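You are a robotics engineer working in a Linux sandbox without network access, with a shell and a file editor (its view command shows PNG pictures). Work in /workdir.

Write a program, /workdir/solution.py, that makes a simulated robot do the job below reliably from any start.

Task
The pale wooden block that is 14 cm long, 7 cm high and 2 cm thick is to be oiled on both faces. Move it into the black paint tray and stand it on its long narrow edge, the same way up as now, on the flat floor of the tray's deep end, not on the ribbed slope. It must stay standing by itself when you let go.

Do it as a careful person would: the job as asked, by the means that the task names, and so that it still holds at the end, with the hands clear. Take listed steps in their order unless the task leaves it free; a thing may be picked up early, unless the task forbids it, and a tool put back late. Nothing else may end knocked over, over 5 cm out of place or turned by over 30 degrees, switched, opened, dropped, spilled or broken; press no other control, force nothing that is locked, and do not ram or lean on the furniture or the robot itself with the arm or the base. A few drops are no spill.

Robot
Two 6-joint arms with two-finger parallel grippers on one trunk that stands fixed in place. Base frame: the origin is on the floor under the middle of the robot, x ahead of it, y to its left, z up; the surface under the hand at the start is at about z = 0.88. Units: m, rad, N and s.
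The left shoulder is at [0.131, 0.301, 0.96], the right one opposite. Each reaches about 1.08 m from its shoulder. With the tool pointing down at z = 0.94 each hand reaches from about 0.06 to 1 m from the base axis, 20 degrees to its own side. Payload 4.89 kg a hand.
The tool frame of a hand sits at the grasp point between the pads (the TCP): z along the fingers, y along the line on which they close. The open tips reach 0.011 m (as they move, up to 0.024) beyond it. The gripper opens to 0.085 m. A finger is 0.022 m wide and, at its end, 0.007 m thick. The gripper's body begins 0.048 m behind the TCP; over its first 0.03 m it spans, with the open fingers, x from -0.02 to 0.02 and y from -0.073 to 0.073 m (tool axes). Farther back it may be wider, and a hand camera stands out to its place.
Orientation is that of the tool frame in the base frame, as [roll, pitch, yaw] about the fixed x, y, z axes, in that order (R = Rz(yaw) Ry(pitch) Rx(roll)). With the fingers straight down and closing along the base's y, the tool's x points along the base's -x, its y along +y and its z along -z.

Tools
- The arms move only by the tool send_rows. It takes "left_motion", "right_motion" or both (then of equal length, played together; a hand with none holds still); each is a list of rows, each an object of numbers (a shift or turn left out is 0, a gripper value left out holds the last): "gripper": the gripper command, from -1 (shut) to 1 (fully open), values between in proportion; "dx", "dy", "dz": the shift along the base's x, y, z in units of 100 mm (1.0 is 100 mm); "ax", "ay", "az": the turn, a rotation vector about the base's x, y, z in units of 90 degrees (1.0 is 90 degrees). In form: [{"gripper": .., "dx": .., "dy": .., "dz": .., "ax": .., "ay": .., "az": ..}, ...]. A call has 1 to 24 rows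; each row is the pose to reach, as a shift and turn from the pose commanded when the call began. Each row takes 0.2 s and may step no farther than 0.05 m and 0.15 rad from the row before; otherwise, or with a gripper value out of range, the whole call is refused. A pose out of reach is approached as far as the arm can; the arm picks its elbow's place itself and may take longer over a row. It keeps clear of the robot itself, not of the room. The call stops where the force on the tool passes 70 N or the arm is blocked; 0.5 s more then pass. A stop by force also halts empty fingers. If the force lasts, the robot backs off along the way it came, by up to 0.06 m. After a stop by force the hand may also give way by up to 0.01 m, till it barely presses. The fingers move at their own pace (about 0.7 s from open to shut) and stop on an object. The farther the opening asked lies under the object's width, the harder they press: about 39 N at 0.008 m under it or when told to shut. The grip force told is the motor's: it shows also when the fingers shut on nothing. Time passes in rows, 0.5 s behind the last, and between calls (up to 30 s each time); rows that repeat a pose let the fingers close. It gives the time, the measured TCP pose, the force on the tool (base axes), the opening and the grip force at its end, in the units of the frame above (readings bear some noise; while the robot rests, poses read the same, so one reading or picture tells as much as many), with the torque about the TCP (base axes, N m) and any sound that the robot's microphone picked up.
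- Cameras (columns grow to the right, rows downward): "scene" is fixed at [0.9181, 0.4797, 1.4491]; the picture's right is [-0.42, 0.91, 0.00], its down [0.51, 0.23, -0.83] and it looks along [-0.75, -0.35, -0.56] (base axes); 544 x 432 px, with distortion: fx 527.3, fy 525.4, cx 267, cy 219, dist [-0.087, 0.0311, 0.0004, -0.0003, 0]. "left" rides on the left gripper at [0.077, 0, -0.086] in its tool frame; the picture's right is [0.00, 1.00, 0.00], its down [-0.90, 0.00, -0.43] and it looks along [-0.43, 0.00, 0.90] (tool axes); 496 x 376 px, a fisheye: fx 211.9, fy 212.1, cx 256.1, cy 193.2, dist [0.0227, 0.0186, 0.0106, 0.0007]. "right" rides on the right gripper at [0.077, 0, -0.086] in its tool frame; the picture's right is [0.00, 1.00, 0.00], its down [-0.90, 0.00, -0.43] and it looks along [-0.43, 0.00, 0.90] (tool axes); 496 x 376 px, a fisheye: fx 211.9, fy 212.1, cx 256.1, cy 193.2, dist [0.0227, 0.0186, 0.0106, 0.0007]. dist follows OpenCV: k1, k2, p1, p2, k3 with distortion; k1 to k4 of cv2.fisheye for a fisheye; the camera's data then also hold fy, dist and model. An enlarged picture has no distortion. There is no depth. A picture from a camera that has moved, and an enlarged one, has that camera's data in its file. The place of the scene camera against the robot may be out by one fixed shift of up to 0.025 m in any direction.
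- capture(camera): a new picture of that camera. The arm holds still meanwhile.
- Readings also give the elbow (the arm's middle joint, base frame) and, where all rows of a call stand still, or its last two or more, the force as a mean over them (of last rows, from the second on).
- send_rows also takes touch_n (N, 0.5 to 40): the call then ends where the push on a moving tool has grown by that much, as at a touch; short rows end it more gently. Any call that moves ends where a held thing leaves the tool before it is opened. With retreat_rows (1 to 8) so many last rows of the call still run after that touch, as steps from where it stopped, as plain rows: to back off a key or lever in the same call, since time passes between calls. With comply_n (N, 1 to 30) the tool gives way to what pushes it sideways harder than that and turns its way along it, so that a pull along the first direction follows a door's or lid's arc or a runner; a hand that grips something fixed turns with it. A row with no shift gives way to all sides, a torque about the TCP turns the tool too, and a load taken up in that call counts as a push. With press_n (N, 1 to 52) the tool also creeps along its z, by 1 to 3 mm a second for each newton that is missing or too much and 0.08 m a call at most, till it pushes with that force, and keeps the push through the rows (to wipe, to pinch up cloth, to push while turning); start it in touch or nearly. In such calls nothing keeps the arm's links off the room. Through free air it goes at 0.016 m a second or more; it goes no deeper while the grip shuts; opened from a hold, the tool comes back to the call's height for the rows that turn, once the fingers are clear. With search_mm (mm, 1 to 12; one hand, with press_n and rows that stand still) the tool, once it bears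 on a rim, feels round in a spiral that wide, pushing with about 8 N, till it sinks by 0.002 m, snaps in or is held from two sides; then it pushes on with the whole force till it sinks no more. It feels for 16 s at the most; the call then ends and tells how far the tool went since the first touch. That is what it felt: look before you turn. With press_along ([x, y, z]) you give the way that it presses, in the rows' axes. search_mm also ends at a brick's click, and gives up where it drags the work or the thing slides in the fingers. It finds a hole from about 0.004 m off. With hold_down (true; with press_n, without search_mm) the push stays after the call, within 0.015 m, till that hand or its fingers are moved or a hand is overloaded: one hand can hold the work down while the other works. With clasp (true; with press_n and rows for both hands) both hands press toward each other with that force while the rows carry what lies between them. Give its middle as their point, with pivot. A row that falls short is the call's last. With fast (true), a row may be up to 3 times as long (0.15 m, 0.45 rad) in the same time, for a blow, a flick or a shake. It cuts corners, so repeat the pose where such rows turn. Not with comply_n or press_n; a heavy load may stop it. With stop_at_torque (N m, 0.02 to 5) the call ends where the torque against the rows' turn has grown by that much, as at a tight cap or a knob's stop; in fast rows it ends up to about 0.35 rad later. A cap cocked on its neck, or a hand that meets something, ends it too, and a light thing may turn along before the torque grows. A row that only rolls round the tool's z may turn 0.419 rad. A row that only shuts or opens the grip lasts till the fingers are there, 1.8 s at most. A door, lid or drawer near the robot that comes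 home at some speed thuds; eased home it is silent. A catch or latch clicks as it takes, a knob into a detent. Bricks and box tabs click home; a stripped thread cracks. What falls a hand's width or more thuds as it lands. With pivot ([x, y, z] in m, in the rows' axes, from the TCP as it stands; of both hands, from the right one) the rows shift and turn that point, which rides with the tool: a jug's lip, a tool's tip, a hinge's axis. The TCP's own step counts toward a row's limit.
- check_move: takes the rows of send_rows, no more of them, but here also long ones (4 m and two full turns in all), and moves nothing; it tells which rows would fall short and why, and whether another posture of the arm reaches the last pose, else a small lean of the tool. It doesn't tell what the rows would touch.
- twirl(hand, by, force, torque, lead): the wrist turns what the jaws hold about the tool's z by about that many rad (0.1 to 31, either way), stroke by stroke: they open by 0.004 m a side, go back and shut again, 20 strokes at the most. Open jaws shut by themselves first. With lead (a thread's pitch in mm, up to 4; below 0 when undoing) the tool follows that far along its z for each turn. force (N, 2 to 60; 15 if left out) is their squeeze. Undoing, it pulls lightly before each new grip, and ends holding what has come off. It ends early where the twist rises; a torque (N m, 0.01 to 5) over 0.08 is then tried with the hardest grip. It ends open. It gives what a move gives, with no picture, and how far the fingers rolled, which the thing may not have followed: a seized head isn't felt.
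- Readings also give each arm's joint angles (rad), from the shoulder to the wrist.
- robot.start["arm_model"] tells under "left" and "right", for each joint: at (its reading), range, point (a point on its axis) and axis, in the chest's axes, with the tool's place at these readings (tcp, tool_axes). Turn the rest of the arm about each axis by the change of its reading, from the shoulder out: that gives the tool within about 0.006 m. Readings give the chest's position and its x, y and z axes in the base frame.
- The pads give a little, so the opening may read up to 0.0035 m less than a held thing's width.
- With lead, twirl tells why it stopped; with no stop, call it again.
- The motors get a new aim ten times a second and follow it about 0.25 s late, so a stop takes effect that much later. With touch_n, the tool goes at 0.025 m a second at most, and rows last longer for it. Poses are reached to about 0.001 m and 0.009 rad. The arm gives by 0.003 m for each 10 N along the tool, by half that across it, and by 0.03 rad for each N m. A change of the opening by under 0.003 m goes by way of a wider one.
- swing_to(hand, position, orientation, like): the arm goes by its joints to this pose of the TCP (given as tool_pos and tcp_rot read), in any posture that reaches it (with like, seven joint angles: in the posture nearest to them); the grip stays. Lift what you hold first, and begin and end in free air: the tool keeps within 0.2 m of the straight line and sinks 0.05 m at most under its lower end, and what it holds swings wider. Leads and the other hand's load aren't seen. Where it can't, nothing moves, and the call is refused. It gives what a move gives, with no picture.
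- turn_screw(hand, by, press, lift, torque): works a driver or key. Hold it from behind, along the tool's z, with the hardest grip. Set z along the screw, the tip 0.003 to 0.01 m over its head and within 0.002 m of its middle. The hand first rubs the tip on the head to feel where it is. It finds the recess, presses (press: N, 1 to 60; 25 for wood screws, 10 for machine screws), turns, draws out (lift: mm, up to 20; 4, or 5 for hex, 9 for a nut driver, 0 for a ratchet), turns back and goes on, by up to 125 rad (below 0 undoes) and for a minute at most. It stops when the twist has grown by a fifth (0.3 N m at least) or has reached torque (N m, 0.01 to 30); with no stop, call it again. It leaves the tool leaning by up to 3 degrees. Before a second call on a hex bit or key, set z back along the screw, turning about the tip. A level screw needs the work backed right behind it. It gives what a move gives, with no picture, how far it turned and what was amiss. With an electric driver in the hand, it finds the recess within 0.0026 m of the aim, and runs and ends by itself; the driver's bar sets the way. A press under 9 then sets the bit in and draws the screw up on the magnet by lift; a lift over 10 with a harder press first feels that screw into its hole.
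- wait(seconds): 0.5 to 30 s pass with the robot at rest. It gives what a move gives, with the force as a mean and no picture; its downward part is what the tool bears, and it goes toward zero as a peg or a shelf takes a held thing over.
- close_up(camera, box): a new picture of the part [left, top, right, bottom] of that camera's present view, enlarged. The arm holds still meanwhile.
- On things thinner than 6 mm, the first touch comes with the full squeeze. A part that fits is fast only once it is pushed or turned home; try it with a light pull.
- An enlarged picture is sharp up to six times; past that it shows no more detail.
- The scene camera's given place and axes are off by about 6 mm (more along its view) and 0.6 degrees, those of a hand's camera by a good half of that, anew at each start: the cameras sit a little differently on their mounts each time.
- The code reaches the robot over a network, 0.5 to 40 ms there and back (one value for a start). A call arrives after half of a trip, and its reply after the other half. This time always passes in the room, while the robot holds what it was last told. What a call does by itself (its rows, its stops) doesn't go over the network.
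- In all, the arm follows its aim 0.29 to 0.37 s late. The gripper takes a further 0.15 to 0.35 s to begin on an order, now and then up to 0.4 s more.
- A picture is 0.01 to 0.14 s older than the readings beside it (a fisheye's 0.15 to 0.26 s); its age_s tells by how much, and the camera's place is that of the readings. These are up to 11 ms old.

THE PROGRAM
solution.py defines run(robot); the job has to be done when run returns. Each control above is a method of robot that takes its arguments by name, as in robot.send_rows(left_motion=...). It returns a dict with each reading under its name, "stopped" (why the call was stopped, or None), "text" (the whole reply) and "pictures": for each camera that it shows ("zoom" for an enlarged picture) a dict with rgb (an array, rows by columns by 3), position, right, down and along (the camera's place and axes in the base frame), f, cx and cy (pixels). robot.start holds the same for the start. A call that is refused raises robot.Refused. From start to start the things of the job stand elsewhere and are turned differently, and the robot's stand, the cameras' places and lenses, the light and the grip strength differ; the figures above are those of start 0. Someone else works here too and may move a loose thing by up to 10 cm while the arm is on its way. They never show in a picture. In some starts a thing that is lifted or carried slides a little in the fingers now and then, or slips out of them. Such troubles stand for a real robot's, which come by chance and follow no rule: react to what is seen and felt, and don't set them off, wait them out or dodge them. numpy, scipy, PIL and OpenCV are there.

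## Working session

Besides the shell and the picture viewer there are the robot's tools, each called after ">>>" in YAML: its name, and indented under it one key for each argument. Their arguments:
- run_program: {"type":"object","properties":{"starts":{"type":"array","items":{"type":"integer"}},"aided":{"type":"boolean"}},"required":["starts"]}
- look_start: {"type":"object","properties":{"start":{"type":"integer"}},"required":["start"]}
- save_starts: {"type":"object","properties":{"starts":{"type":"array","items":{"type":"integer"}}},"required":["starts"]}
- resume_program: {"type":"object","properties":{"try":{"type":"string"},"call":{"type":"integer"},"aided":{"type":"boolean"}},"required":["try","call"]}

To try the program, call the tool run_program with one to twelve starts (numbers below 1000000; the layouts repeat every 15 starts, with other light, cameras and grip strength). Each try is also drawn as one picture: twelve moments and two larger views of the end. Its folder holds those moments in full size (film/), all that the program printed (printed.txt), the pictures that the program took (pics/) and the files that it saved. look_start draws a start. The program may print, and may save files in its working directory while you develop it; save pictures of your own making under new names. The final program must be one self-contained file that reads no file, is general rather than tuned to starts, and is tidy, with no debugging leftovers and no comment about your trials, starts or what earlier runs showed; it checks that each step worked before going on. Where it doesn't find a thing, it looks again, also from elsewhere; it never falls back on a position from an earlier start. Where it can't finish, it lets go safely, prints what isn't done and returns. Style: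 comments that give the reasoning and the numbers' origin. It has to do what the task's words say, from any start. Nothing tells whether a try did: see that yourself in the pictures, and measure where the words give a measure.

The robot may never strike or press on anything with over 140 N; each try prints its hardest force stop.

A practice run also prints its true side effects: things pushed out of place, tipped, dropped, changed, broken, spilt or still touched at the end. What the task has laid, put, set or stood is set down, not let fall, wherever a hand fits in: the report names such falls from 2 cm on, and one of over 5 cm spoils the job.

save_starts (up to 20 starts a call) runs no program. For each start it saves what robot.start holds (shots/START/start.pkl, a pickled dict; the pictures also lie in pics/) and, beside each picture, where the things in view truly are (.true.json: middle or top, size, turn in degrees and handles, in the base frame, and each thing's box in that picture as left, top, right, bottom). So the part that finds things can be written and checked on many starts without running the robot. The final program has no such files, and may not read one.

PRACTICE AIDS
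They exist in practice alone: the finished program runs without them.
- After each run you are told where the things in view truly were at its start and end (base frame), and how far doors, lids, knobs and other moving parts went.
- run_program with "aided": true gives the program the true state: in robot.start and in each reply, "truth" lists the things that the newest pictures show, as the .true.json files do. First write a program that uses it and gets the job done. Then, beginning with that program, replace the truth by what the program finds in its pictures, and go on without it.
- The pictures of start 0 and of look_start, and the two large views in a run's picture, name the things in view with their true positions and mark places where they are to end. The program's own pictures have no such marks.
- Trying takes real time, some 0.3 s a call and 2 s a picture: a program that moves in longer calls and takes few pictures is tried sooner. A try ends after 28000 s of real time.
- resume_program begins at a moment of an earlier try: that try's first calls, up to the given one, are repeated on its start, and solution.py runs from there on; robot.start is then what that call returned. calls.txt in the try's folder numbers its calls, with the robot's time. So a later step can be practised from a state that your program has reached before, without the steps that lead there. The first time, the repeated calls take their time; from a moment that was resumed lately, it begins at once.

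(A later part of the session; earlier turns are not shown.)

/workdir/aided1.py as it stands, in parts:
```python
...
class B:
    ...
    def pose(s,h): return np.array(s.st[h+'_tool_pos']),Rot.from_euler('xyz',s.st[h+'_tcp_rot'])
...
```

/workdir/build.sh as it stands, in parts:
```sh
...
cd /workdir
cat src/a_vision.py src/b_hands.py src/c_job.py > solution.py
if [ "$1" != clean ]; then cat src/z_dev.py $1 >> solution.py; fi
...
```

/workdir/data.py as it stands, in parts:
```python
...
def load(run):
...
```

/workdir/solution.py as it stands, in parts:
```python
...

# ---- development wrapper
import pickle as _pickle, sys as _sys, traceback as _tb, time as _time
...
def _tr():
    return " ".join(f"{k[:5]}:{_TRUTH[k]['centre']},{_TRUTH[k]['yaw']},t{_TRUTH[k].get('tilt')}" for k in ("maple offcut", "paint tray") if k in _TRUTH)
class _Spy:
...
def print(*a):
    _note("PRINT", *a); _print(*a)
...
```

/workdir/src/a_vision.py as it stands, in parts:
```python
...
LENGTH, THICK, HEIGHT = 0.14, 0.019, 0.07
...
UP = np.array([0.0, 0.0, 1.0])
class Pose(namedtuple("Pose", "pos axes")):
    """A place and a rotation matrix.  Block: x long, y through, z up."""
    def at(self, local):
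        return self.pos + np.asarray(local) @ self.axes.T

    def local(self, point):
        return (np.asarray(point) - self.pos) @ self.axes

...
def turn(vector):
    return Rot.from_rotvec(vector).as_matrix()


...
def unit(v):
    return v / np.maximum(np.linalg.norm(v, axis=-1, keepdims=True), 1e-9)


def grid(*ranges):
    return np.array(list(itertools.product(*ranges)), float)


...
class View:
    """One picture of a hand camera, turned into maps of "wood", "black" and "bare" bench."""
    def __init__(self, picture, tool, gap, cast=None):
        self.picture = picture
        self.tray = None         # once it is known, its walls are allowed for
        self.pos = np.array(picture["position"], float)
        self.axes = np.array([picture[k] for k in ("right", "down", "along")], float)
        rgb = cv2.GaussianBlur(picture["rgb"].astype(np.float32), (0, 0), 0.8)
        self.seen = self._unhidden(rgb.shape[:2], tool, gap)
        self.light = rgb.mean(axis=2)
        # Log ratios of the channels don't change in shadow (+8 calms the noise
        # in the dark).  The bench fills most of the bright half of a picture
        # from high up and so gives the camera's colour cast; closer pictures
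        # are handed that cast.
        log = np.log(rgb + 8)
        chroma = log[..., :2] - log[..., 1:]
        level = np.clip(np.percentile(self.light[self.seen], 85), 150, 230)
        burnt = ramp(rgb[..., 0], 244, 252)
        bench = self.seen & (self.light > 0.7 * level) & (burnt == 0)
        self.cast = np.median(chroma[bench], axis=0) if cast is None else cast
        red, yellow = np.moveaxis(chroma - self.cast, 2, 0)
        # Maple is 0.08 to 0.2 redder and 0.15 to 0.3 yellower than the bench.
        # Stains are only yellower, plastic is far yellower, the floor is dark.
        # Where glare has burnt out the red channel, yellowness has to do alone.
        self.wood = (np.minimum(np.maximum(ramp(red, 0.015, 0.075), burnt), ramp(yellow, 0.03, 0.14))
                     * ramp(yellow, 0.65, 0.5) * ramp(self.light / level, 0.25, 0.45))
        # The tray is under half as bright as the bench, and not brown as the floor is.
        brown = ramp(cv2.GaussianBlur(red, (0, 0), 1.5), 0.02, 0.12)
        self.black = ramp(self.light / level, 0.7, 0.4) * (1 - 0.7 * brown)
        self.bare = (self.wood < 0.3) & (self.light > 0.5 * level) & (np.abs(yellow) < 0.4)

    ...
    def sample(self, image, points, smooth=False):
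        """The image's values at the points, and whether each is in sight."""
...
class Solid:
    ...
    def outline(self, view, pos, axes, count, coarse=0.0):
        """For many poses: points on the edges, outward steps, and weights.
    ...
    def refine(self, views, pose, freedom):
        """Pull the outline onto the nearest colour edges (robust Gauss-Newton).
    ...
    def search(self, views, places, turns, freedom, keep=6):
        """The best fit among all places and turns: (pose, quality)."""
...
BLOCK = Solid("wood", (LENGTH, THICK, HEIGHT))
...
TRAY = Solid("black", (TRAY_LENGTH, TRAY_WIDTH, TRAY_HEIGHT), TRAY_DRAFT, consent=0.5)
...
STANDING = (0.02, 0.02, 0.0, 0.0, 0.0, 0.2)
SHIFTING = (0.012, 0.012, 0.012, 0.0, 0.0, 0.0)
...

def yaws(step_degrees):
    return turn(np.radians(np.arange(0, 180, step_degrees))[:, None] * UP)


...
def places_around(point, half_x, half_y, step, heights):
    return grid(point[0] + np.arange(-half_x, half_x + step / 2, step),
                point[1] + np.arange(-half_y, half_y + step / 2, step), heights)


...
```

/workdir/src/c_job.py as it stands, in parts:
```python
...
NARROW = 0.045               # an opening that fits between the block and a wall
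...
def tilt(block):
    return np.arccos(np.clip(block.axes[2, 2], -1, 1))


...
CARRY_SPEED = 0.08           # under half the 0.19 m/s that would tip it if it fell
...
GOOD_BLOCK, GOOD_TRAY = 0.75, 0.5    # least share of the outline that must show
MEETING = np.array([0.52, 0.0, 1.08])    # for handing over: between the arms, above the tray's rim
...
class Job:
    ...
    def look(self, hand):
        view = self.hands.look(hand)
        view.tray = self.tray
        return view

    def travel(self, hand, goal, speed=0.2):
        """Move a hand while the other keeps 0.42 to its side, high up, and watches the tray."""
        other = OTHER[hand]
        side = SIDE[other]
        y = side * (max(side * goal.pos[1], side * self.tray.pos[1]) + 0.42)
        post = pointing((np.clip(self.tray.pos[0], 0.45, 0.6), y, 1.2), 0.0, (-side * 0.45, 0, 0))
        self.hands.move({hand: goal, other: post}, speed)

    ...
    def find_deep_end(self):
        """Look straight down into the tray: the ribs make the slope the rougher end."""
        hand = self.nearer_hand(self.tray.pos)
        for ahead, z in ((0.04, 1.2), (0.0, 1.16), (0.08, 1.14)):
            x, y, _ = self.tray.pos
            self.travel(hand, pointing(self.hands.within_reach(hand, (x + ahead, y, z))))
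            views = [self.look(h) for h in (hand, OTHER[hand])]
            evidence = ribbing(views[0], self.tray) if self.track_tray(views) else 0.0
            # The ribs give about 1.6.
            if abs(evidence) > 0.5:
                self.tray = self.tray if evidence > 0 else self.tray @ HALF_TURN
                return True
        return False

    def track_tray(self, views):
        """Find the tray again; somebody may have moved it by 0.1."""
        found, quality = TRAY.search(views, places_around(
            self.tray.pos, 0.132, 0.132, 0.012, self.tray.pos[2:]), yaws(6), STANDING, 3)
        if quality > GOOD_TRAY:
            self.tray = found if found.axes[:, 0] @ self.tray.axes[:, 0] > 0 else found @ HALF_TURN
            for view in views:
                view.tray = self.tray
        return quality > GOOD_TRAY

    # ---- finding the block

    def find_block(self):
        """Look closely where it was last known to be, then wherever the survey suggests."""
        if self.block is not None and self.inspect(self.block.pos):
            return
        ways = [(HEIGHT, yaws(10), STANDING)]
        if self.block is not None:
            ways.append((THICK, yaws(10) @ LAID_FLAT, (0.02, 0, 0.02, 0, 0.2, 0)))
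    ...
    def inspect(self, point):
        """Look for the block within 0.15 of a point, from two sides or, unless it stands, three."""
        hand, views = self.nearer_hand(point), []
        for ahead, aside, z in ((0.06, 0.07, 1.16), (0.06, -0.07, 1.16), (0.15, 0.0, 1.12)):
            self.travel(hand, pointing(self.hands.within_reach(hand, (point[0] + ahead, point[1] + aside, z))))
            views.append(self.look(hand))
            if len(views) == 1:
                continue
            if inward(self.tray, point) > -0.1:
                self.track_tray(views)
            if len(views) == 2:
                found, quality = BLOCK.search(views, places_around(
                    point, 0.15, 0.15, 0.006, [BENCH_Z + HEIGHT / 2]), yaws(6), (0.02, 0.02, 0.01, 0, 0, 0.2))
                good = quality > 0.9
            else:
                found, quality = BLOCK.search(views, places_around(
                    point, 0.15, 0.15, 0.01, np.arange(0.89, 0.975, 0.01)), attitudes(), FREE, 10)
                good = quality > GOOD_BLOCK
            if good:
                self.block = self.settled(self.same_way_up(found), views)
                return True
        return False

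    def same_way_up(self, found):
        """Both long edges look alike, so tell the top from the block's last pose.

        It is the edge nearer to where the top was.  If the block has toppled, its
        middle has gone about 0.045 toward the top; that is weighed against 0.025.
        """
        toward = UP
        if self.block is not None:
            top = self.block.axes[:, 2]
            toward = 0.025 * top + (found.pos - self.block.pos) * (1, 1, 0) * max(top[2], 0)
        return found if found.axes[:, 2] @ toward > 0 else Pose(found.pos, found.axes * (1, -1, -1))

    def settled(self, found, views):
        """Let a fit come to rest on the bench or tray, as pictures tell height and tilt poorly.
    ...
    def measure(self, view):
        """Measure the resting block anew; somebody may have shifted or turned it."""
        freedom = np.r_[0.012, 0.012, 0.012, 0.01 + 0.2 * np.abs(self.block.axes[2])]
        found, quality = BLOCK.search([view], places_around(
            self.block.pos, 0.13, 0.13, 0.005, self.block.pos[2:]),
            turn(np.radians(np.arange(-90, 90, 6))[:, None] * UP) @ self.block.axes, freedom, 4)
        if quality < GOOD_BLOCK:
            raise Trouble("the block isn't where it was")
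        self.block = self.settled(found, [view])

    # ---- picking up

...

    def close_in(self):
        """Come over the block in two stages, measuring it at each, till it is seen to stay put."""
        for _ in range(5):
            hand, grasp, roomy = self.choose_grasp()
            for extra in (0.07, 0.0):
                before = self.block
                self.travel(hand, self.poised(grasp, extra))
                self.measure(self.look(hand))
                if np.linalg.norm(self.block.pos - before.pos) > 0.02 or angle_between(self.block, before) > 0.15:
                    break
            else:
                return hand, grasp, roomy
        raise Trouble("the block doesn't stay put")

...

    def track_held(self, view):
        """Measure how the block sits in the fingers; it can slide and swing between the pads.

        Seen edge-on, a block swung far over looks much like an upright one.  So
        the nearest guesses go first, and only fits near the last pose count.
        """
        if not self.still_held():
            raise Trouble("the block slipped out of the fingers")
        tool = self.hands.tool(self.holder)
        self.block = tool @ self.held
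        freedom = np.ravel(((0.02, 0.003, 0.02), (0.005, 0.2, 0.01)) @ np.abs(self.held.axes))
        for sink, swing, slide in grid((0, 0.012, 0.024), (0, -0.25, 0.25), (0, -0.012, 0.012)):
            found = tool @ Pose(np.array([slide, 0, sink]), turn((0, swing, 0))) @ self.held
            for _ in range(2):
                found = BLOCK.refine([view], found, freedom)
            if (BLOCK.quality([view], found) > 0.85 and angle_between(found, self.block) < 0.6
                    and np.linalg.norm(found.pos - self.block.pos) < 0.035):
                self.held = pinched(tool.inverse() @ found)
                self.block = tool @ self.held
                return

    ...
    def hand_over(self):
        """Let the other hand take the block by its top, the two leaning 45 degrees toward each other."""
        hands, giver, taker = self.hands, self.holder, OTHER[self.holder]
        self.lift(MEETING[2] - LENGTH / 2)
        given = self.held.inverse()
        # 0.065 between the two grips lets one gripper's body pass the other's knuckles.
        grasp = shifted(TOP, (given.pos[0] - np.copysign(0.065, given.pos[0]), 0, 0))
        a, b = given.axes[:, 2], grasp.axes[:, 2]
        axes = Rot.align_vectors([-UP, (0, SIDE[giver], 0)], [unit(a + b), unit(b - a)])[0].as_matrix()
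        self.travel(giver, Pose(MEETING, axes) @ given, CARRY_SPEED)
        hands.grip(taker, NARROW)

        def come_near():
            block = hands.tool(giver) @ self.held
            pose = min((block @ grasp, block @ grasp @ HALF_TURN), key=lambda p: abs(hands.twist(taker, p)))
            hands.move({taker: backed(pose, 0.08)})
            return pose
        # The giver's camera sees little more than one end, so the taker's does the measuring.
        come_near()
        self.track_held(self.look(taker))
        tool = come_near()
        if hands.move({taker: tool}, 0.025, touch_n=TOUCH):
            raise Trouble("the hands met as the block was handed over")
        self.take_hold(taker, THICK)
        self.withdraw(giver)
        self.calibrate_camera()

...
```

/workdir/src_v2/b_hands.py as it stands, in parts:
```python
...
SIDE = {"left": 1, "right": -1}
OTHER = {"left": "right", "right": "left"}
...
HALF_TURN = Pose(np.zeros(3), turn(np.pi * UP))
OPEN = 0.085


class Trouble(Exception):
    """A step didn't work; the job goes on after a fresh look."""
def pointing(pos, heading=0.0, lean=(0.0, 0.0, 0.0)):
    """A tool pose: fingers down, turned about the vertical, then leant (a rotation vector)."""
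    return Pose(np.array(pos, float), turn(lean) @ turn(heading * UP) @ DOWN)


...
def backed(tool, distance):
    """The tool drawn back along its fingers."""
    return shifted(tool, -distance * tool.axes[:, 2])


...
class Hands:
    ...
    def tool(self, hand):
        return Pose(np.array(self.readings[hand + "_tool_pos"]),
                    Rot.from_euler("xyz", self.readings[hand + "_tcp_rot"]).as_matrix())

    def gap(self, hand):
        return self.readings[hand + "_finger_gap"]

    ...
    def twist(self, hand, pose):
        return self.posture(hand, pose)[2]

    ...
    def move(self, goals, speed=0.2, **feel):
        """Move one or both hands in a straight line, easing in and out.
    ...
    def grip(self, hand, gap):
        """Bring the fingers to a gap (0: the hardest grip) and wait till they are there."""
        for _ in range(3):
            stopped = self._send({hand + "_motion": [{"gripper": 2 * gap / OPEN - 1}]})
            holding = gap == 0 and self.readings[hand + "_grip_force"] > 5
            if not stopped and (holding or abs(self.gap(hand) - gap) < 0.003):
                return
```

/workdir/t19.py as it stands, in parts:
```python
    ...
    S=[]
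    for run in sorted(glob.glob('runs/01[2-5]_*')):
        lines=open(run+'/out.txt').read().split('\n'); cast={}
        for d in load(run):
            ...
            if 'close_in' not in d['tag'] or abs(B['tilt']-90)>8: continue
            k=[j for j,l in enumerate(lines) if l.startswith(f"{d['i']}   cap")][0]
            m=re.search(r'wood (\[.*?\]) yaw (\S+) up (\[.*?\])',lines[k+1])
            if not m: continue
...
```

View /tmp/v.png

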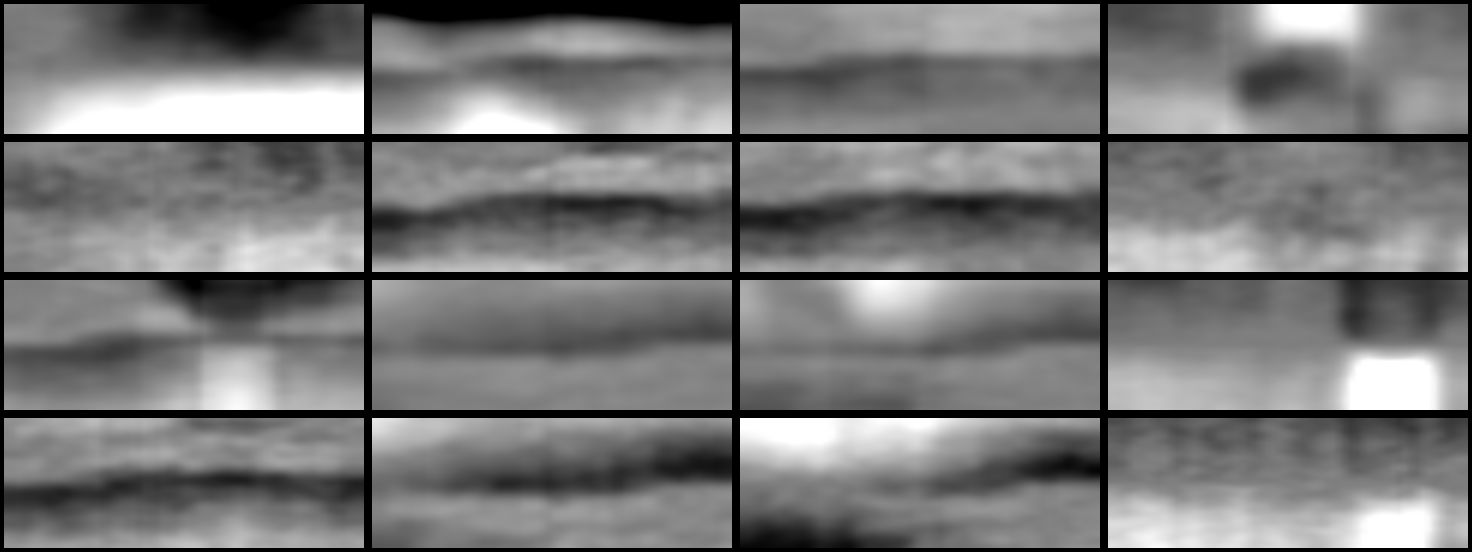

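```bash
cd /workdir && python - <<'E'
p='src/a_vision.py'; s=open(p).read()
s=s.replace('''        self.bare = (self.wood < 0.3)''','''        # The grain changes blue far more than red; shadows change both alike.
        self.pallor = log[..., 2] - 0.7 * log[..., 0]
        self.bare = (self.wood < 0.3)''')
s+='''

def grain(view, block):
    """1 if the grain in view has the block's top at its +z, -1 if at its -z, 0 if it doesn't tell.

    On one face the wood is paler above a line that runs lengthwise near the middle,
    and 0.0045 lower along its leftmost quarter.  The edge of a shadow has no such jog.
    """
    block = BLOCK.refine([view], block, SHIFTING)
    facing = unit(block.local(view.pos))[1]
    # From the viewer's left to right in steps of 0.002, and upward in steps of 0.0005.
    patch = grid(np.linspace(0.059, -0.059, 60), (THICK / 2,), np.linspace(-0.016, 0.016, 65))
    values, seen = view.sample(view.pallor, block.at(patch * np.sign((facing, facing, 1))), True)
    if abs(facing) < 0.5 or seen.mean() < 0.9:
        return 0
    face = values.reshape(60, 65)
    shows = []
    for way_up in (face, face[::-1, ::-1]):
        # The rise over 0.005, in the jog and in three stretches of the line, at the heights of both.
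        rise = np.array([np.median(way_up[i:i + 12, 10:] - way_up[i:i + 12, :-10], axis=0) for i in (0, 24, 36, 48)])
        own, other = np.vstack([rise[0, :-9], rise[1:, 9:]]), np.vstack([rise[0, 9:], rise[1:, :-9]])
        # The line gives about 0.03, and bare wood under 0.01.
        shows.append(np.minimum(own, 2 * (own - other)).min(axis=0).max() > 0.014)
    return int(shows[0]) - int(shows[1])
'''
open(p,'w').write(s)

p='src/b_hands.py'; s=open(p).read()
s=s.replace('''OPEN = 0.085
''','''UPSIDE_DOWN = Pose(np.zeros(3), np.diag([1.0, -1.0, -1.0]))
OPEN = 0.085
''')
open(p,'w').write(s)

p='src/c_job.py'; s=open(p).read()
s=s.replace("if self.track_tray(views) else 0.0","if self.track_tray(views, 90) else 0.0")
old=s[s.index('    def track_tray(self'):s.index('    # ---- finding the block')]
new='''    def track_tray(self, views, degrees=30):
        """Find the tray again; somebody may have moved it by 0.1 and turned it a little.

        Half hidden by an arm, it would fit crosswise too, hence the limit on the turn.
        """
        found, quality = TRAY.search(views, places_around(self.tray.pos, 0.132, 0.132, 0.012, self.tray.pos[2:]),
                                     yaws(6, degrees) @ self.tray.axes, STANDING, 3)
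        if quality > GOOD_TRAY:
            self.tray = found
            for view in views:
                view.tray = found
        return quality > GOOD_TRAY

'''
s=s.replace(old,new)
s=s.replace('''            turn(np.radians(np.arange(-90, 90, 6))[:, None] * UP) @ self.block.axes, freedom, 4)''','''            yaws(6) @ self.block.axes, freedom, 4)''')
s=s.replace('''                self.block = self.settled(self.same_way_up(found), views)
                return True
''','''                self.block = self.settled(self.same_way_up(found), views)
                self.correct_top(views)
                return True
''')
s=s.replace('''        self.block = self.settled(found, [view])
''','''        self.block = self.settled(found, [view])
        self.correct_top([view])
''')
s=s.replace('''        """Both long edges look alike, so tell the top from the block's last pose.

        It is the edge''','''        """Both long edges have the same shape, so guess the top from the block's last pose.

        It is the edge''')
s=s.replace('''else Pose(found.pos, found.axes * (1, -1, -1))
''','''else found @ UPSIDE_DOWN

    def correct_top(self, views):
        """A fallen block may have tumbled, so its grain overrules that guess; True if it did."""
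        wrong = tilt(self.block) > 0.3 and sum(grain(view, self.block) for view in views) < 0
        if wrong:
            self.block = self.block @ UPSIDE_DOWN
        return wrong
''')
s=s.replace("def track_held(self, view):","def track_held(self, view, good=0.85):").replace("BLOCK.quality([view], found) > 0.85 and angle","BLOCK.quality([view], found) > good and angle")
old=s[s.index('        self.travel(giver, Pose(MEETING, axes) @ given'):s.index('        if hands.move({taker: tool}, 0.025')]
new='''        self.travel(giver, Pose(MEETING, axes) @ given, CARRY_SPEED)
        self.block = hands.tool(giver) @ self.held
        # The grain may be on the face that lay underneath: look at it level, from 0.22 away.
        hands.move({taker: pointing(MEETING + (0.04, -side * 0.14, -0.03), 0.0, (side * 1.15, 0, 0))})
        if self.correct_top([self.look(taker)]):
            self.held = self.held @ UPSIDE_DOWN
            raise Trouble("the block was picked up the wrong way round")
        grasp = min((grasp, grasp @ HALF_TURN), key=lambda pose: abs(hands.twist(taker, self.block @ pose)))
        hands.grip(taker, NARROW)
        hands.move({taker: backed(self.block @ grasp, 0.1)})
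        # The taker has the better view, though the giver's finger hides a third of the outline.
        self.track_held(self.look(taker), 0.55)
        tool = self.block @ grasp
        hands.move({taker: backed(tool, 0.06)})
'''
s=s.replace(old,new)
s=s.replace('''        hands, giver, taker = self.hands, self.holder, OTHER[self.holder]
''','''        hands, giver, taker, side = self.hands, self.holder, OTHER[self.holder], SIDE[self.holder]
''').replace("(0, SIDE[giver], 0)]","(0, side, 0)]")
open(p,'w').write(s)

p='src/a_vision.py'; s=open(p).read()
s=s.replace('''def yaws(step_degrees):
    return turn(np.radians(np.arange(0, 180, step_degrees))[:, None] * UP)
''','''def yaws(step, most=90):
    """Turns about the vertical, in degrees each way.  Half a turn brings a box back on itself."""
    return turn(np.radians(np.arange(-most, most, step))[:, None] * UP)
''')
open(p,'w').write(s)
E
./build.sh clean
cat > t22.py <<'E'
import sys,time,pickle,glob,re,numpy as np
from data import load
exec(open('solution.py').read().split('# ---- development wrapper')[0].replace("shows.append(np.minimum(own, 2 * (own - other)).min(axis=0).max() > 0.014)","SC.append(np.minimum(own, 2 * (own - other)).min(axis=0).max()); shows.append(SC[-1] > 0.014)"))
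SC=[]
def g(v,b):
    SC.clear(); r=grain(v,b); return f"{'0+-'[r]}({1000*SC[0]:.0f},{1000*SC[1]:.0f})" if SC else 'x'
for run in sorted(glob.glob('runs/01[2-5]_*')):
    lines=open(run+'/out.txt').read().split('\n'); cast={}; out=[]; pend=[]
    for d in load(run):
        if d['tag']=='start': continue
        h=d['cam']; st=d['st']; B=d['truth'].get('maple offcut')
        mk=lambda:View(d['pic'],Pose(np.array(st[h+'_tool_pos']),Rot.from_euler('xyz',st[h+'_tcp_rot']).as_matrix()),st[h+'_finger_gap'],cast.get(h))
        if h not in cast: cast[h]=mk().cast
        if not B or abs(B['tilt']-90)>50: pend=[]; continue
        if 'inspect' in d['tag']: pend.append(mk()); continue
        if 'close_in' not in d['tag']: pend=[]; continue
        k=[j for j,l in enumerate(lines) if l.startswith(f"{d['i']}   cap")][0]
        m=re.search(r'wood (\[.*?\]) yaw (\S+) up (\[.*?\])',lines[k+1])
        if not m: continue
        pos,up=np.array(eval(m[1])),unit(np.array(eval(m[3]))); y=np.radians(float(m[2])); x=np.array([np.cos(y),np.sin(y),0]); x[2]=-(x@up)/up[2] if abs(up[2])>0.4 else 0; x=unit(x-up*(x@up))
        b=Pose(pos,np.c_[x,np.cross(up,x),up])
        if pend: out.append('\n    I '+' '.join(g(v,b) for v in pend[-3:])+' M'); pend=[]
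        out.append(g(mk(),b))
    if out: print(run[5:],' '.join(out))
E
python t22.py
```

```text
1073 solution.py
012_start135 
    I 0(-8,1) 0(-5,-1) 0(-8,-1) M 0(-9,-1) 0(-10,4) 
    I 0(-5,-2) 0(-8,-0) 0(-6,3) M 0(-7,4) 0(-10,6)
013_start150 
    I 0(-6,2) 0(-6,-0) 0(-4,-2) M 0(-4,-1) 0(-6,-1) 
    I 0(-4,4) 0(-7,4) 0(-5,3) M 0(-4,2) 0(-11,0) 
    I 0(-4,-1) 0(-8,2) 0(-4,4) M 0(-2,1) 0(-13,-2)
013_start155 
    I +(23,-4) +(27,-3) +(28,-0) M +(25,9) +(28,-5) 
    I +(29,-7) +(25,2) +(33,-7) M +(36,-3) +(36,1)
013_start157 
    I x x x M x x x x x x 
    I x x x M x x 
    I x x x M x x
013_start160 
    I 0(-5,-3) 0(-7,-3) 0(-8,-2) M 0(-10,0) 0(-10,-3) 
    I 0(-6,1) 0(-9,2) 0(-9,-1) M 0(-7,2) 0(-6,2)
013_start163 
    I +(46,-5) +(44,-11) +(48,-5) M +(32,-0) +(33,-3)
014_start170 
    I 0(-4,3) 0(-0,-2) 0(-2,0) M 0(-3,5) 0(-6,-0) 
    I 0(-4,-1) 0(-3,-0) 0(-2,-1) M 0(-4,3) 0(-6,2) 0(-5,0) 0(-6,2)
014_start172 
    I +(35,6) +(27,-1) +(34,-2) M +(31,-1) +(34,1) +(36,4) +(38,-2) 
    I +(36,0) +(33,8) +(38,-7) M +(35,-1) +(30,-6)
015_start173 
    I +(27,-3) +(23,-1) +(21,-0) M +(29,-2) +(34,4) 
    I +(28,-3) +(25,1) +(31,-2) M +(33,-6) +(27,2) 
    I +(26,6) +(24,-2) +(29,-6) M +(31,0) +(27,0)
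015_start174 
    I 0(-4,3) 0(-2,-2) 0(-4,4) M 0(-2,-0) 0(-7,-1) 
    I 0(-6,-3) 0(-3,-2) 0(-3,-1) M 0(-4,0) 0(-7,2)
015_start176 
    I +(29,-5) +(30,-0) +(33,0) M +(33,2) +(33,-13)
015_start177 
    I 0(-5,2) 0(-2,2) 0(-2,-1) M 0(-4,-2) 0(-7,11) 
    I 0(-4,1) 0(-0,-0) 0(-3,5) M 0(-4,8) 0(-5,-5) 
    I 0(-0,11) -(-7,25) -(-0,21) M -(-1,17) 0(1,1)
015_start178 
    I 0(-5,-0) 0(-4,1) 0(-5,-2) M 0(-7,1) 0(-7,-3)
```

```bash
cd /workdir && ls && cat build.sh && wc -l src/*.py && cat src/a_vision.py
```

```text
aided1.py
build.sh
chk.py
col.py
data.py
dev_drop.py
dev_faces.py
dev_grain.py
dev_inject.py
dev_move.py
dev_topple.py
faces.py
g1.py
pics
runs
sheet.py
shots
show.sh
solution.py
src
src_v1
src_v2
start0
t1.py
t10.py
t11.py
t12.py
t13.py
t14.py
t15.py
t16.py
t17.py
t18.py
t19.py
t2.py
t20.py
t21.py
t22.py
t3.py
t4.py
t5.py
t6.py
t7.py
t8.py
t9.py
tl.py
#!/bin/bash
cd /workdir
cat src/a_vision.py src/b_hands.py src/c_job.py > solution.py
if [ "$1" != clean ]; then cat src/z_dev.py $1 >> solution.py; fi
python -c "import ast;ast.parse(open('solution.py').read())" && wc -l solution.py
  353 src/a_vision.py
  161 src/b_hands.py
  559 src/c_job.py
   66 src/z_dev.py
 1139 total
import itertools
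from collections import namedtuple

import cv2
import numpy as np
from scipy.ndimage import map_coordinates
from scipy.spatial.transform import Rotation as Rot

# Sizes in metres.  The bench height and the block's size are the task's (the
# fingers read the "2 cm" as 0.019); the tray was measured, its floor by touch.
BENCH_Z = 0.88
LENGTH, THICK, HEIGHT = 0.14, 0.019, 0.07
TRAY_LENGTH, TRAY_WIDTH, TRAY_HEIGHT = 0.34, 0.28, 0.065
TRAY_DRAFT = 0.018               # the walls lean in by this much from rim to foot
RIM_Z = BENCH_Z + TRAY_HEIGHT
FLOOR_Z = BENCH_Z + 0.004
# The tray's x runs from the deep end to the slope, from the tray's middle.  Its bed
# (x, then z) is the flat floor, a step and the slope.  The block may stand on the
# part of the floor that keeps 0.015 from the step.
TRAY_BED = (-0.04, -0.0175, 0.17), (FLOOR_Z, 0.907, 0.934)
FLOOR_X, FLOOR_HALF_WIDTH = (-0.150, -0.055), 0.115
UP = np.array([0.0, 0.0, 1.0])


class Pose(namedtuple("Pose", "pos axes")):
    """A place and a rotation matrix.  Block: x long, y through, z up."""

    def at(self, local):
        return self.pos + np.asarray(local) @ self.axes.T

    def local(self, point):
        return (np.asarray(point) - self.pos) @ self.axes

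    def __matmul__(self, other):
        return Pose(self.at(other.pos), self.axes @ other.axes)

    def inverse(self):
        return Pose(self.local(np.zeros(3)), self.axes.T)

    @property
    def yaw(self):
        return np.arctan2(self.axes[1, 0], self.axes[0, 0])


def turn(vector):
    return Rot.from_rotvec(vector).as_matrix()


def wrap(angle, period=2 * np.pi):
    return (angle + period / 2) % period - period / 2


def unit(v):
    return v / np.maximum(np.linalg.norm(v, axis=-1, keepdims=True), 1e-9)


def grid(*ranges):
    return np.array(list(itertools.product(*ranges)), float)


def ramp(value, low, high):
    return np.clip((value - low) / (high - low), 0, 1)


def inward(tray, points):
    """How far inside the tray's outer rim the points lie, seen from above."""
    return np.min((TRAY_LENGTH / 2, TRAY_WIDTH / 2) - np.abs(tray.local(points)[..., :2]), axis=-1)


def ground(tray, points):
    """The height of the bench or the tray under the points (the rim is 0.01 wide)."""
    depth = inward(tray, points)
    wall = np.interp(depth, (0.01, 0.021), (RIM_Z, FLOOR_Z))
    bed = np.interp(tray.local(points)[..., 0], *TRAY_BED)
    return np.where(depth > 0, np.maximum(wall, bed), BENCH_Z)


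# ------------------------------------------------------------------ seeing

class View:
    """One picture of a hand camera, turned into maps of "wood", "black" and "bare" bench."""

    def __init__(self, picture, tool, gap, cast=None):
        self.picture = picture
        self.tray = None         # once it is known, its walls are allowed for
        self.pos = np.array(picture["position"], float)
        self.axes = np.array([picture[k] for k in ("right", "down", "along")], float)
        rgb = cv2.GaussianBlur(picture["rgb"].astype(np.float32), (0, 0), 0.8)
        self.seen = self._unhidden(rgb.shape[:2], tool, gap)
        self.light = rgb.mean(axis=2)
        # Log ratios of the channels don't change in shadow (+8 calms the noise
        # in the dark).  The bench fills most of the bright half of a picture
        # from high up and so gives the camera's colour cast; closer pictures
        # are handed that cast.
        log = np.log(rgb + 8)
        chroma = log[..., :2] - log[..., 1:]
        level = np.clip(np.percentile(self.light[self.seen], 85), 150, 230)
        burnt = ramp(rgb[..., 0], 244, 252)
        bench = self.seen & (self.light > 0.7 * level) & (burnt == 0)
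        self.cast = np.median(chroma[bench], axis=0) if cast is None else cast
        red, yellow = np.moveaxis(chroma - self.cast, 2, 0)
        # Maple is 0.08 to 0.2 redder and 0.15 to 0.3 yellower than the bench.
        # Stains are only yellower, plastic is far yellower, the floor is dark.
        # Where glare has burnt out the red channel, yellowness has to do alone.
        self.wood = (np.minimum(np.maximum(ramp(red, 0.015, 0.075), burnt), ramp(yellow, 0.03, 0.14))
                     * ramp(yellow, 0.65, 0.5) * ramp(self.light / level, 0.25, 0.45))
        # The tray is under half as bright as the bench, and not brown as the floor is.
        brown = ramp(cv2.GaussianBlur(red, (0, 0), 1.5), 0.02, 0.12)
        self.black = ramp(self.light / level, 0.7, 0.4) * (1 - 0.7 * brown)
        # The grain changes blue far more than red; shadows change both alike.
        self.pallor = log[..., 2] - 0.7 * log[..., 0]
        self.bare = (self.wood < 0.3) & (self.light > 0.5 * level) & (np.abs(yellow) < 0.4)

    def _unhidden(self, shape, tool, gap):
        """Pixels inside the lens's circle that the hand's own gripper leaves free."""
        rows, cols = np.indices(shape)
        radius = np.hypot(cols - self.picture["cx"], rows - self.picture["cy"])
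        free = (radius < 1.18 * self.picture["f"]).astype(np.uint8)
        inner, tip = gap / 2 - 0.002, 0.028 - 0.012 * (gap / 0.085) ** 2
        parts = [grid((-0.036, 0.036), (-0.022, 0.022), (-0.09, -0.062))]
        for side in (-1, 1):
            pad = grid((-0.013, 0.013), (inner, inner + 0.014), (tip - 0.045, tip))
            knuckle = grid((-0.022, 0.022), (inner, inner + 0.034), (tip - 0.046,))
            root = grid((-0.024, 0.024), (0.008, 0.078), (-0.075,))
            parts += [pad * (1, side, 1), np.vstack([knuckle, root]) * (1, side, 1)]
        for part in parts:
            # Straight edges bend in a fisheye, hence the points between the corners.
            points = np.concatenate([part[:, None] * s + part * (1 - s) for s in (0.25, 0.5)])
            pixels = self.project(tool.at(points.reshape(-1, 3)))
            cv2.fillConvexPoly(free, cv2.convexHull(pixels.astype(np.int32)), 0)
        return free.astype(bool)

    def project(self, points):
        """Pixels of base-frame points (OpenCV's fisheye model)."""
        p = self.picture
        v = (points - self.pos) @ self.axes.T
        r = np.maximum(np.hypot(v[..., 0], v[..., 1]), 1e-9)
        angle = np.arctan2(r, v[..., 2])
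        bent = angle * np.polyval([*p["dist"][::-1], 1], angle ** 2) / r
        return np.stack([p["cx"] + p["f"] * bent * v[..., 0],
                         p["cy"] + p["fy"] * bent * v[..., 1]], axis=-1)

    def sample(self, image, points, smooth=False):
        """The image's values at the points, and whether each is in sight."""
        pixels = self.project(points)
        rows, cols = image.shape
        x, y = np.clip(pixels[..., 0], 0, cols - 1), np.clip(pixels[..., 1], 0, rows - 1)
        i, j = np.rint(y).astype(int), np.rint(x).astype(int)
        seen = self.seen[i, j] & (x == pixels[..., 0]) & (y == pixels[..., 1])
        if image is self.wood and self.tray is not None:
            seen &= ~self._behind_wall(points)
        return (map_coordinates(image, [y, x], order=1) if smooth else image[i, j]), seen

    def _behind_wall(self, points):
        """Whether the lines of sight pass under the tray's rim, give or take 0.005."""
        share = (RIM_Z - points[..., 2:]) / (self.pos[2] - points[..., 2:])
        at_rim = inward(self.tray, points + share * (self.pos - points))
        return (share[..., 0] > 0) & np.where(inward(self.tray, points) > 0.01, at_rim < 0.015, at_rim > -0.005)


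class Solid:
    """A box, or a box that narrows downward, whose outline is matched to a colour map."""

    def __init__(self, colour, size, draft=0.0, consent=1.0):
        self.colour = colour
        self.consent = consent   # share of the views that must show the colour at a point
        signs = grid((-1, 1), (-1, 1), (-1, 1))
        self.corners = signs * size / 2 - draft * signs * (1, 1, 0) * (signs[:, 2:] < 0)
        pairs = [(a, b) for a, b in itertools.combinations(range(8), 2)
                 if np.sum(signs[a] != signs[b]) == 1]
        start, end = self.corners[np.array(pairs).T]
        self.lengths = np.linalg.norm(end - start, axis=1)
        self.directions = unit(end - start)
        self.start, self.end = start, end
        # For each edge, the outward normals of the two faces that meet in it.
        self.normals = np.array([[self._normal(signs[:, k] == signs[a, k])
                                  for k in range(3) if signs[a, k] == signs[b, k]]
                                 for a, b in pairs])

    def _normal(self, on_face):
        a, b, c, _ = self.corners[on_face]
        normal = unit(np.cross(b - a, c - a))
        return normal * np.sign(normal @ a)

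    def outline(self, view, pos, axes, count, coarse=0.0):
        """For many poses: points on the edges, outward steps, and weights.

        A step is one pixel, or `coarse` metres where that is more.  The weight is
        the length in steps that a point stands for, and zero off the outline.
        """
        eye = np.einsum("hi,hij->hj", view.pos - pos, axes)
        facing = np.einsum("efi,hei->hef", self.normals, eye[:, None] - self.start) > 0
        # The corners are rounded or blurred, so the edges' ends are left out.
        share = np.linspace(0.1, 0.9, count)[:, None]
        points = self.start[:, None] + (self.end - self.start)[:, None] * share
        ray = points - eye[:, None, None]
        pixel = np.maximum(np.linalg.norm(ray, axis=-1) / view.picture["f"], coarse)
        across = np.cross(self.directions[:, None], unit(ray))
        weight = ((facing[..., 0] != facing[..., 1]) * self.lengths / count)[..., None]
        weight = weight * np.linalg.norm(across, axis=-1) / pixel
        out = unit(across) * (np.sign(np.sum(across * points, axis=-1)) * pixel)[..., None]
        back = axes.transpose(0, 2, 1)
        return (points.reshape(-1, 3) @ back + pos[:, None],
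                out.reshape(len(pos), -1, 3) @ back, weight.reshape(len(pos), -1))

    def match(self, views, pos, axes, reach=3.0, count=8, coarse=0.0005):
        """Per pose, the shares of the outline that show as a colour edge and that are in sight."""
        edge, sight = np.zeros((2, len(pos)))
        for view in views:
            points, out, weight = self.outline(view, pos, axes, count, coarse)
            image = getattr(view, self.colour)
            inside, seen_in = view.sample(image, points - reach * out)
            outside, seen_out = view.sample(image, points + reach * out)
            weight = weight / weight.sum(axis=1, keepdims=True) * (seen_in & seen_out)
            edge += np.sum(weight * ramp(inside - outside, 0.05, 0.5), axis=1) / len(views)
            sight += weight.sum(axis=1) / len(views)
        return edge, sight

    def quality(self, views, pose):
        """Share of the outline in sight that shows as an edge; low if little is in sight."""
        edge, sight = self.match(views, pose.pos[None], pose.axes[None])
        return edge[0] / max(sight[0], 0.3)

    def refine(self, views, pose, freedom):
        """Pull the outline onto the nearest colour edges (robust Gauss-Newton).

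        freedom: the expected error of the given pose along, then about, its own axes.
        """
        freedom, change = np.array(freedom, float), np.zeros(6)
        for reach, coarse in ((10, 0.0015), (8, 0.0012), (6, 0.0009), (5, 0.0006), (4, 0.0004), (3, 0), (3, 0)):
            offsets = np.arange(-reach, reach + 0.1, 0.5)
            normal, pull = np.eye(6), -change
            for view in views:
                points, out, weight = (a[0] for a in self.outline(
                    view, pose.pos[None], pose.axes[None], 24, coarse))
                points, out, weight = points[weight > 0], out[weight > 0], weight[weight > 0]
                span = np.arange(-reach - 2, reach + 2.1, 0.5)[:, None]
                values, seen = view.sample(getattr(view, self.colour),
                                           points[:, None] + span * out[:, None], True)
                # The fall of the colour over 4 pixels; its centre of mass is the edge.
                fall = values[:, :-8] - values[:, 8:]
                strength = fall.max(axis=1).clip(0)
                peak = offsets[np.argmax(fall - 0.02 * np.abs(offsets), axis=1)]
                mass = (fall - 0.6 * strength[:, None]).clip(0) * (np.abs(offsets - peak[:, None]) <= 3)
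                miss = mass @ offsets / (mass.sum(axis=1) + 1e-9)
                weight = (np.minimum(weight / 5, 1) * ramp(strength, 0.2, 0.6) * seen.all(axis=1)
                          / (1 + (2 * miss / reach) ** 2))
                per_metre = out @ pose.axes / np.sum(out * out, axis=1, keepdims=True)
                slope = np.hstack([per_metre, np.cross(pose.local(points), per_metre)]) * freedom
                normal += slope.T @ (slope * weight[:, None])
                pull += slope.T @ (miss * weight)
            step = np.linalg.solve(normal, pull)
            change += step
            pose = pose @ Pose((step * freedom)[:3], turn((step * freedom)[3:]))
        return pose

    def search(self, views, places, turns, freedom, keep=6):
        """The best fit among all places and turns: (pose, quality)."""
        def coloured(points):
            """Whether the views that see each point agree on the colour, and whether any sees it."""
            values, seen = np.array([v.sample(getattr(v, self.colour), points) for v in views]).swapaxes(0, 1)
            return np.sum((values > 0.3) * seen, axis=0) >= self.consent * seen.sum(axis=0), seen.any(axis=0)

        # Cheap tests first: the middle, then points two thirds out to the corners.
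        places = places[np.logical_and(*coloured(places))]
        p, t = np.indices((len(places), len(turns))).reshape(2, -1)
        misses = np.zeros(len(p), int)
        for corner in self.corners * 0.66:
            misses += ~coloured(places[p] + (turns @ corner)[t])[0]
            p, t, misses = (a[misses <= 2] for a in (p, t, misses))
        if len(p) == 0:
            return None, 0.0
        pos, axes = places[p], turns[t]
        # Outline in sight counts for a pose where over a third of it is an edge, else against.
        merit = np.concatenate([np.dot((1, -0.45), self.match(views, pos[i:i + 2000], axes[i:i + 2000], 4.0, 3, 0.001))
                                for i in range(0, len(pos), 2000)])
        fits = []
        for _ in range(keep):
            best = np.argmax(merit)
            pose = self.refine(views, Pose(pos[best], axes[best]), freedom)
            fits.append((np.dot((1, -0.65), self.match(views, pose.pos[None], pose.axes[None]))[0], pose))
            alike = np.abs(np.sum(axes * axes[best], axis=1)).min(axis=1) > 0.95
            merit[alike & (np.linalg.norm(pos - pos[best], axis=1) < 0.03)] = -np.inf
        pose = max(fits, key=lambda fit: fit[0])[1]
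        return pose, self.quality(views, pose)


BLOCK = Solid("wood", (LENGTH, THICK, HEIGHT))
# The block or an arm may cover part of the tray in one view of two.
TRAY = Solid("black", (TRAY_LENGTH, TRAY_WIDTH, TRAY_HEIGHT), TRAY_DRAFT, consent=0.5)
# Expected errors for Solid.refine.  What stands on the bench only shifts and yaws.
STANDING = (0.02, 0.02, 0.0, 0.0, 0.0, 0.2)
SHIFTING = (0.012, 0.012, 0.012, 0.0, 0.0, 0.0)
FREE = (0.02, 0.02, 0.02, 0.2, 0.2, 0.2)
LAID_FLAT = turn((np.pi / 2, 0, 0))


def yaws(step, most=90):
    """Turns about the vertical, in degrees each way.  Half a turn brings a box back on itself."""
    return turn(np.radians(np.arange(-most, most, step))[:, None] * UP)


def attitudes():
    """Every way the block can lie, in steps of 15 degrees."""
    tips = []
    for slant in np.radians(np.arange(0, 91, 15)):
        for toward in np.linspace(0, 2 * np.pi, max(1, int(24 * np.sin(slant))), endpoint=False):
            tips.append(turn(slant * np.array([np.cos(toward), np.sin(toward), 0])))
    return (np.array(tips)[:, None] @ yaws(15) @ LAID_FLAT).reshape(-1, 3, 3)


def places_around(point, half_x, half_y, step, heights):
    return grid(point[0] + np.arange(-half_x, half_x + step / 2, step),
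                point[1] + np.arange(-half_y, half_y + step / 2, step), heights)


def ribbing(view, tray):
    """How much more fine texture the tray's +x end shows than its -x end (a log ratio)."""
    # Turned end for end, this patch of the slope falls on the bare floor.
    patch = grid(np.linspace(0.075, 0.125, 14), np.linspace(-0.08, 0.08, 30), (-0.01,))
    log = np.log(view.light + 8)
    detail = np.abs(log - cv2.GaussianBlur(log, (0, 0), 2.0))
    rough = []
    for end in (1, -1):
        values, seen = view.sample(detail, tray.at(patch * (end, 1, 1)))
        if seen.mean() < 0.4:
            return 0.0
        rough.append(np.median(values[seen]))
    return np.log(rough[0] / rough[1])


def grain(view, block):
    """1 if the grain in view has the block's top at its +z, -1 if at its -z, 0 if it doesn't tell.

    On one face the wood is paler above a line that runs lengthwise near the middle,
    and 0.0045 lower along its leftmost quarter.  The edge of a shadow has no such jog.
    """
    block = BLOCK.refine([view], block, SHIFTING)
    facing = unit(block.local(view.pos))[1]
    # From the viewer's left to right in steps of 0.002, and upward in steps of 0.0005.
    patch = grid(np.linspace(0.059, -0.059, 60), (THICK / 2,), np.linspace(-0.016, 0.016, 65))
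    values, seen = view.sample(view.pallor, block.at(patch * np.sign((facing, facing, 1))), True)
    if abs(facing) < 0.5 or seen.mean() < 0.9:
        return 0
    face = values.reshape(60, 65)
    shows = []
    for way_up in (face, face[::-1, ::-1]):
        # The rise over 0.005, in the jog and in three stretches of the line, at the heights of both.
        rise = np.array([np.median(way_up[i:i + 12, 10:] - way_up[i:i + 12, :-10], axis=0) for i in (0, 24, 36, 48)])
        own, other = np.vstack([rise[0, :-9], rise[1:, 9:]]), np.vstack([rise[0, 9:], rise[1:, :-9]])
        # The line gives about 0.03, and bare wood under 0.01.
        shows.append(np.minimum(own, 2 * (own - other)).min(axis=0).max() > 0.014)
    return int(shows[0]) - int(shows[1])
```

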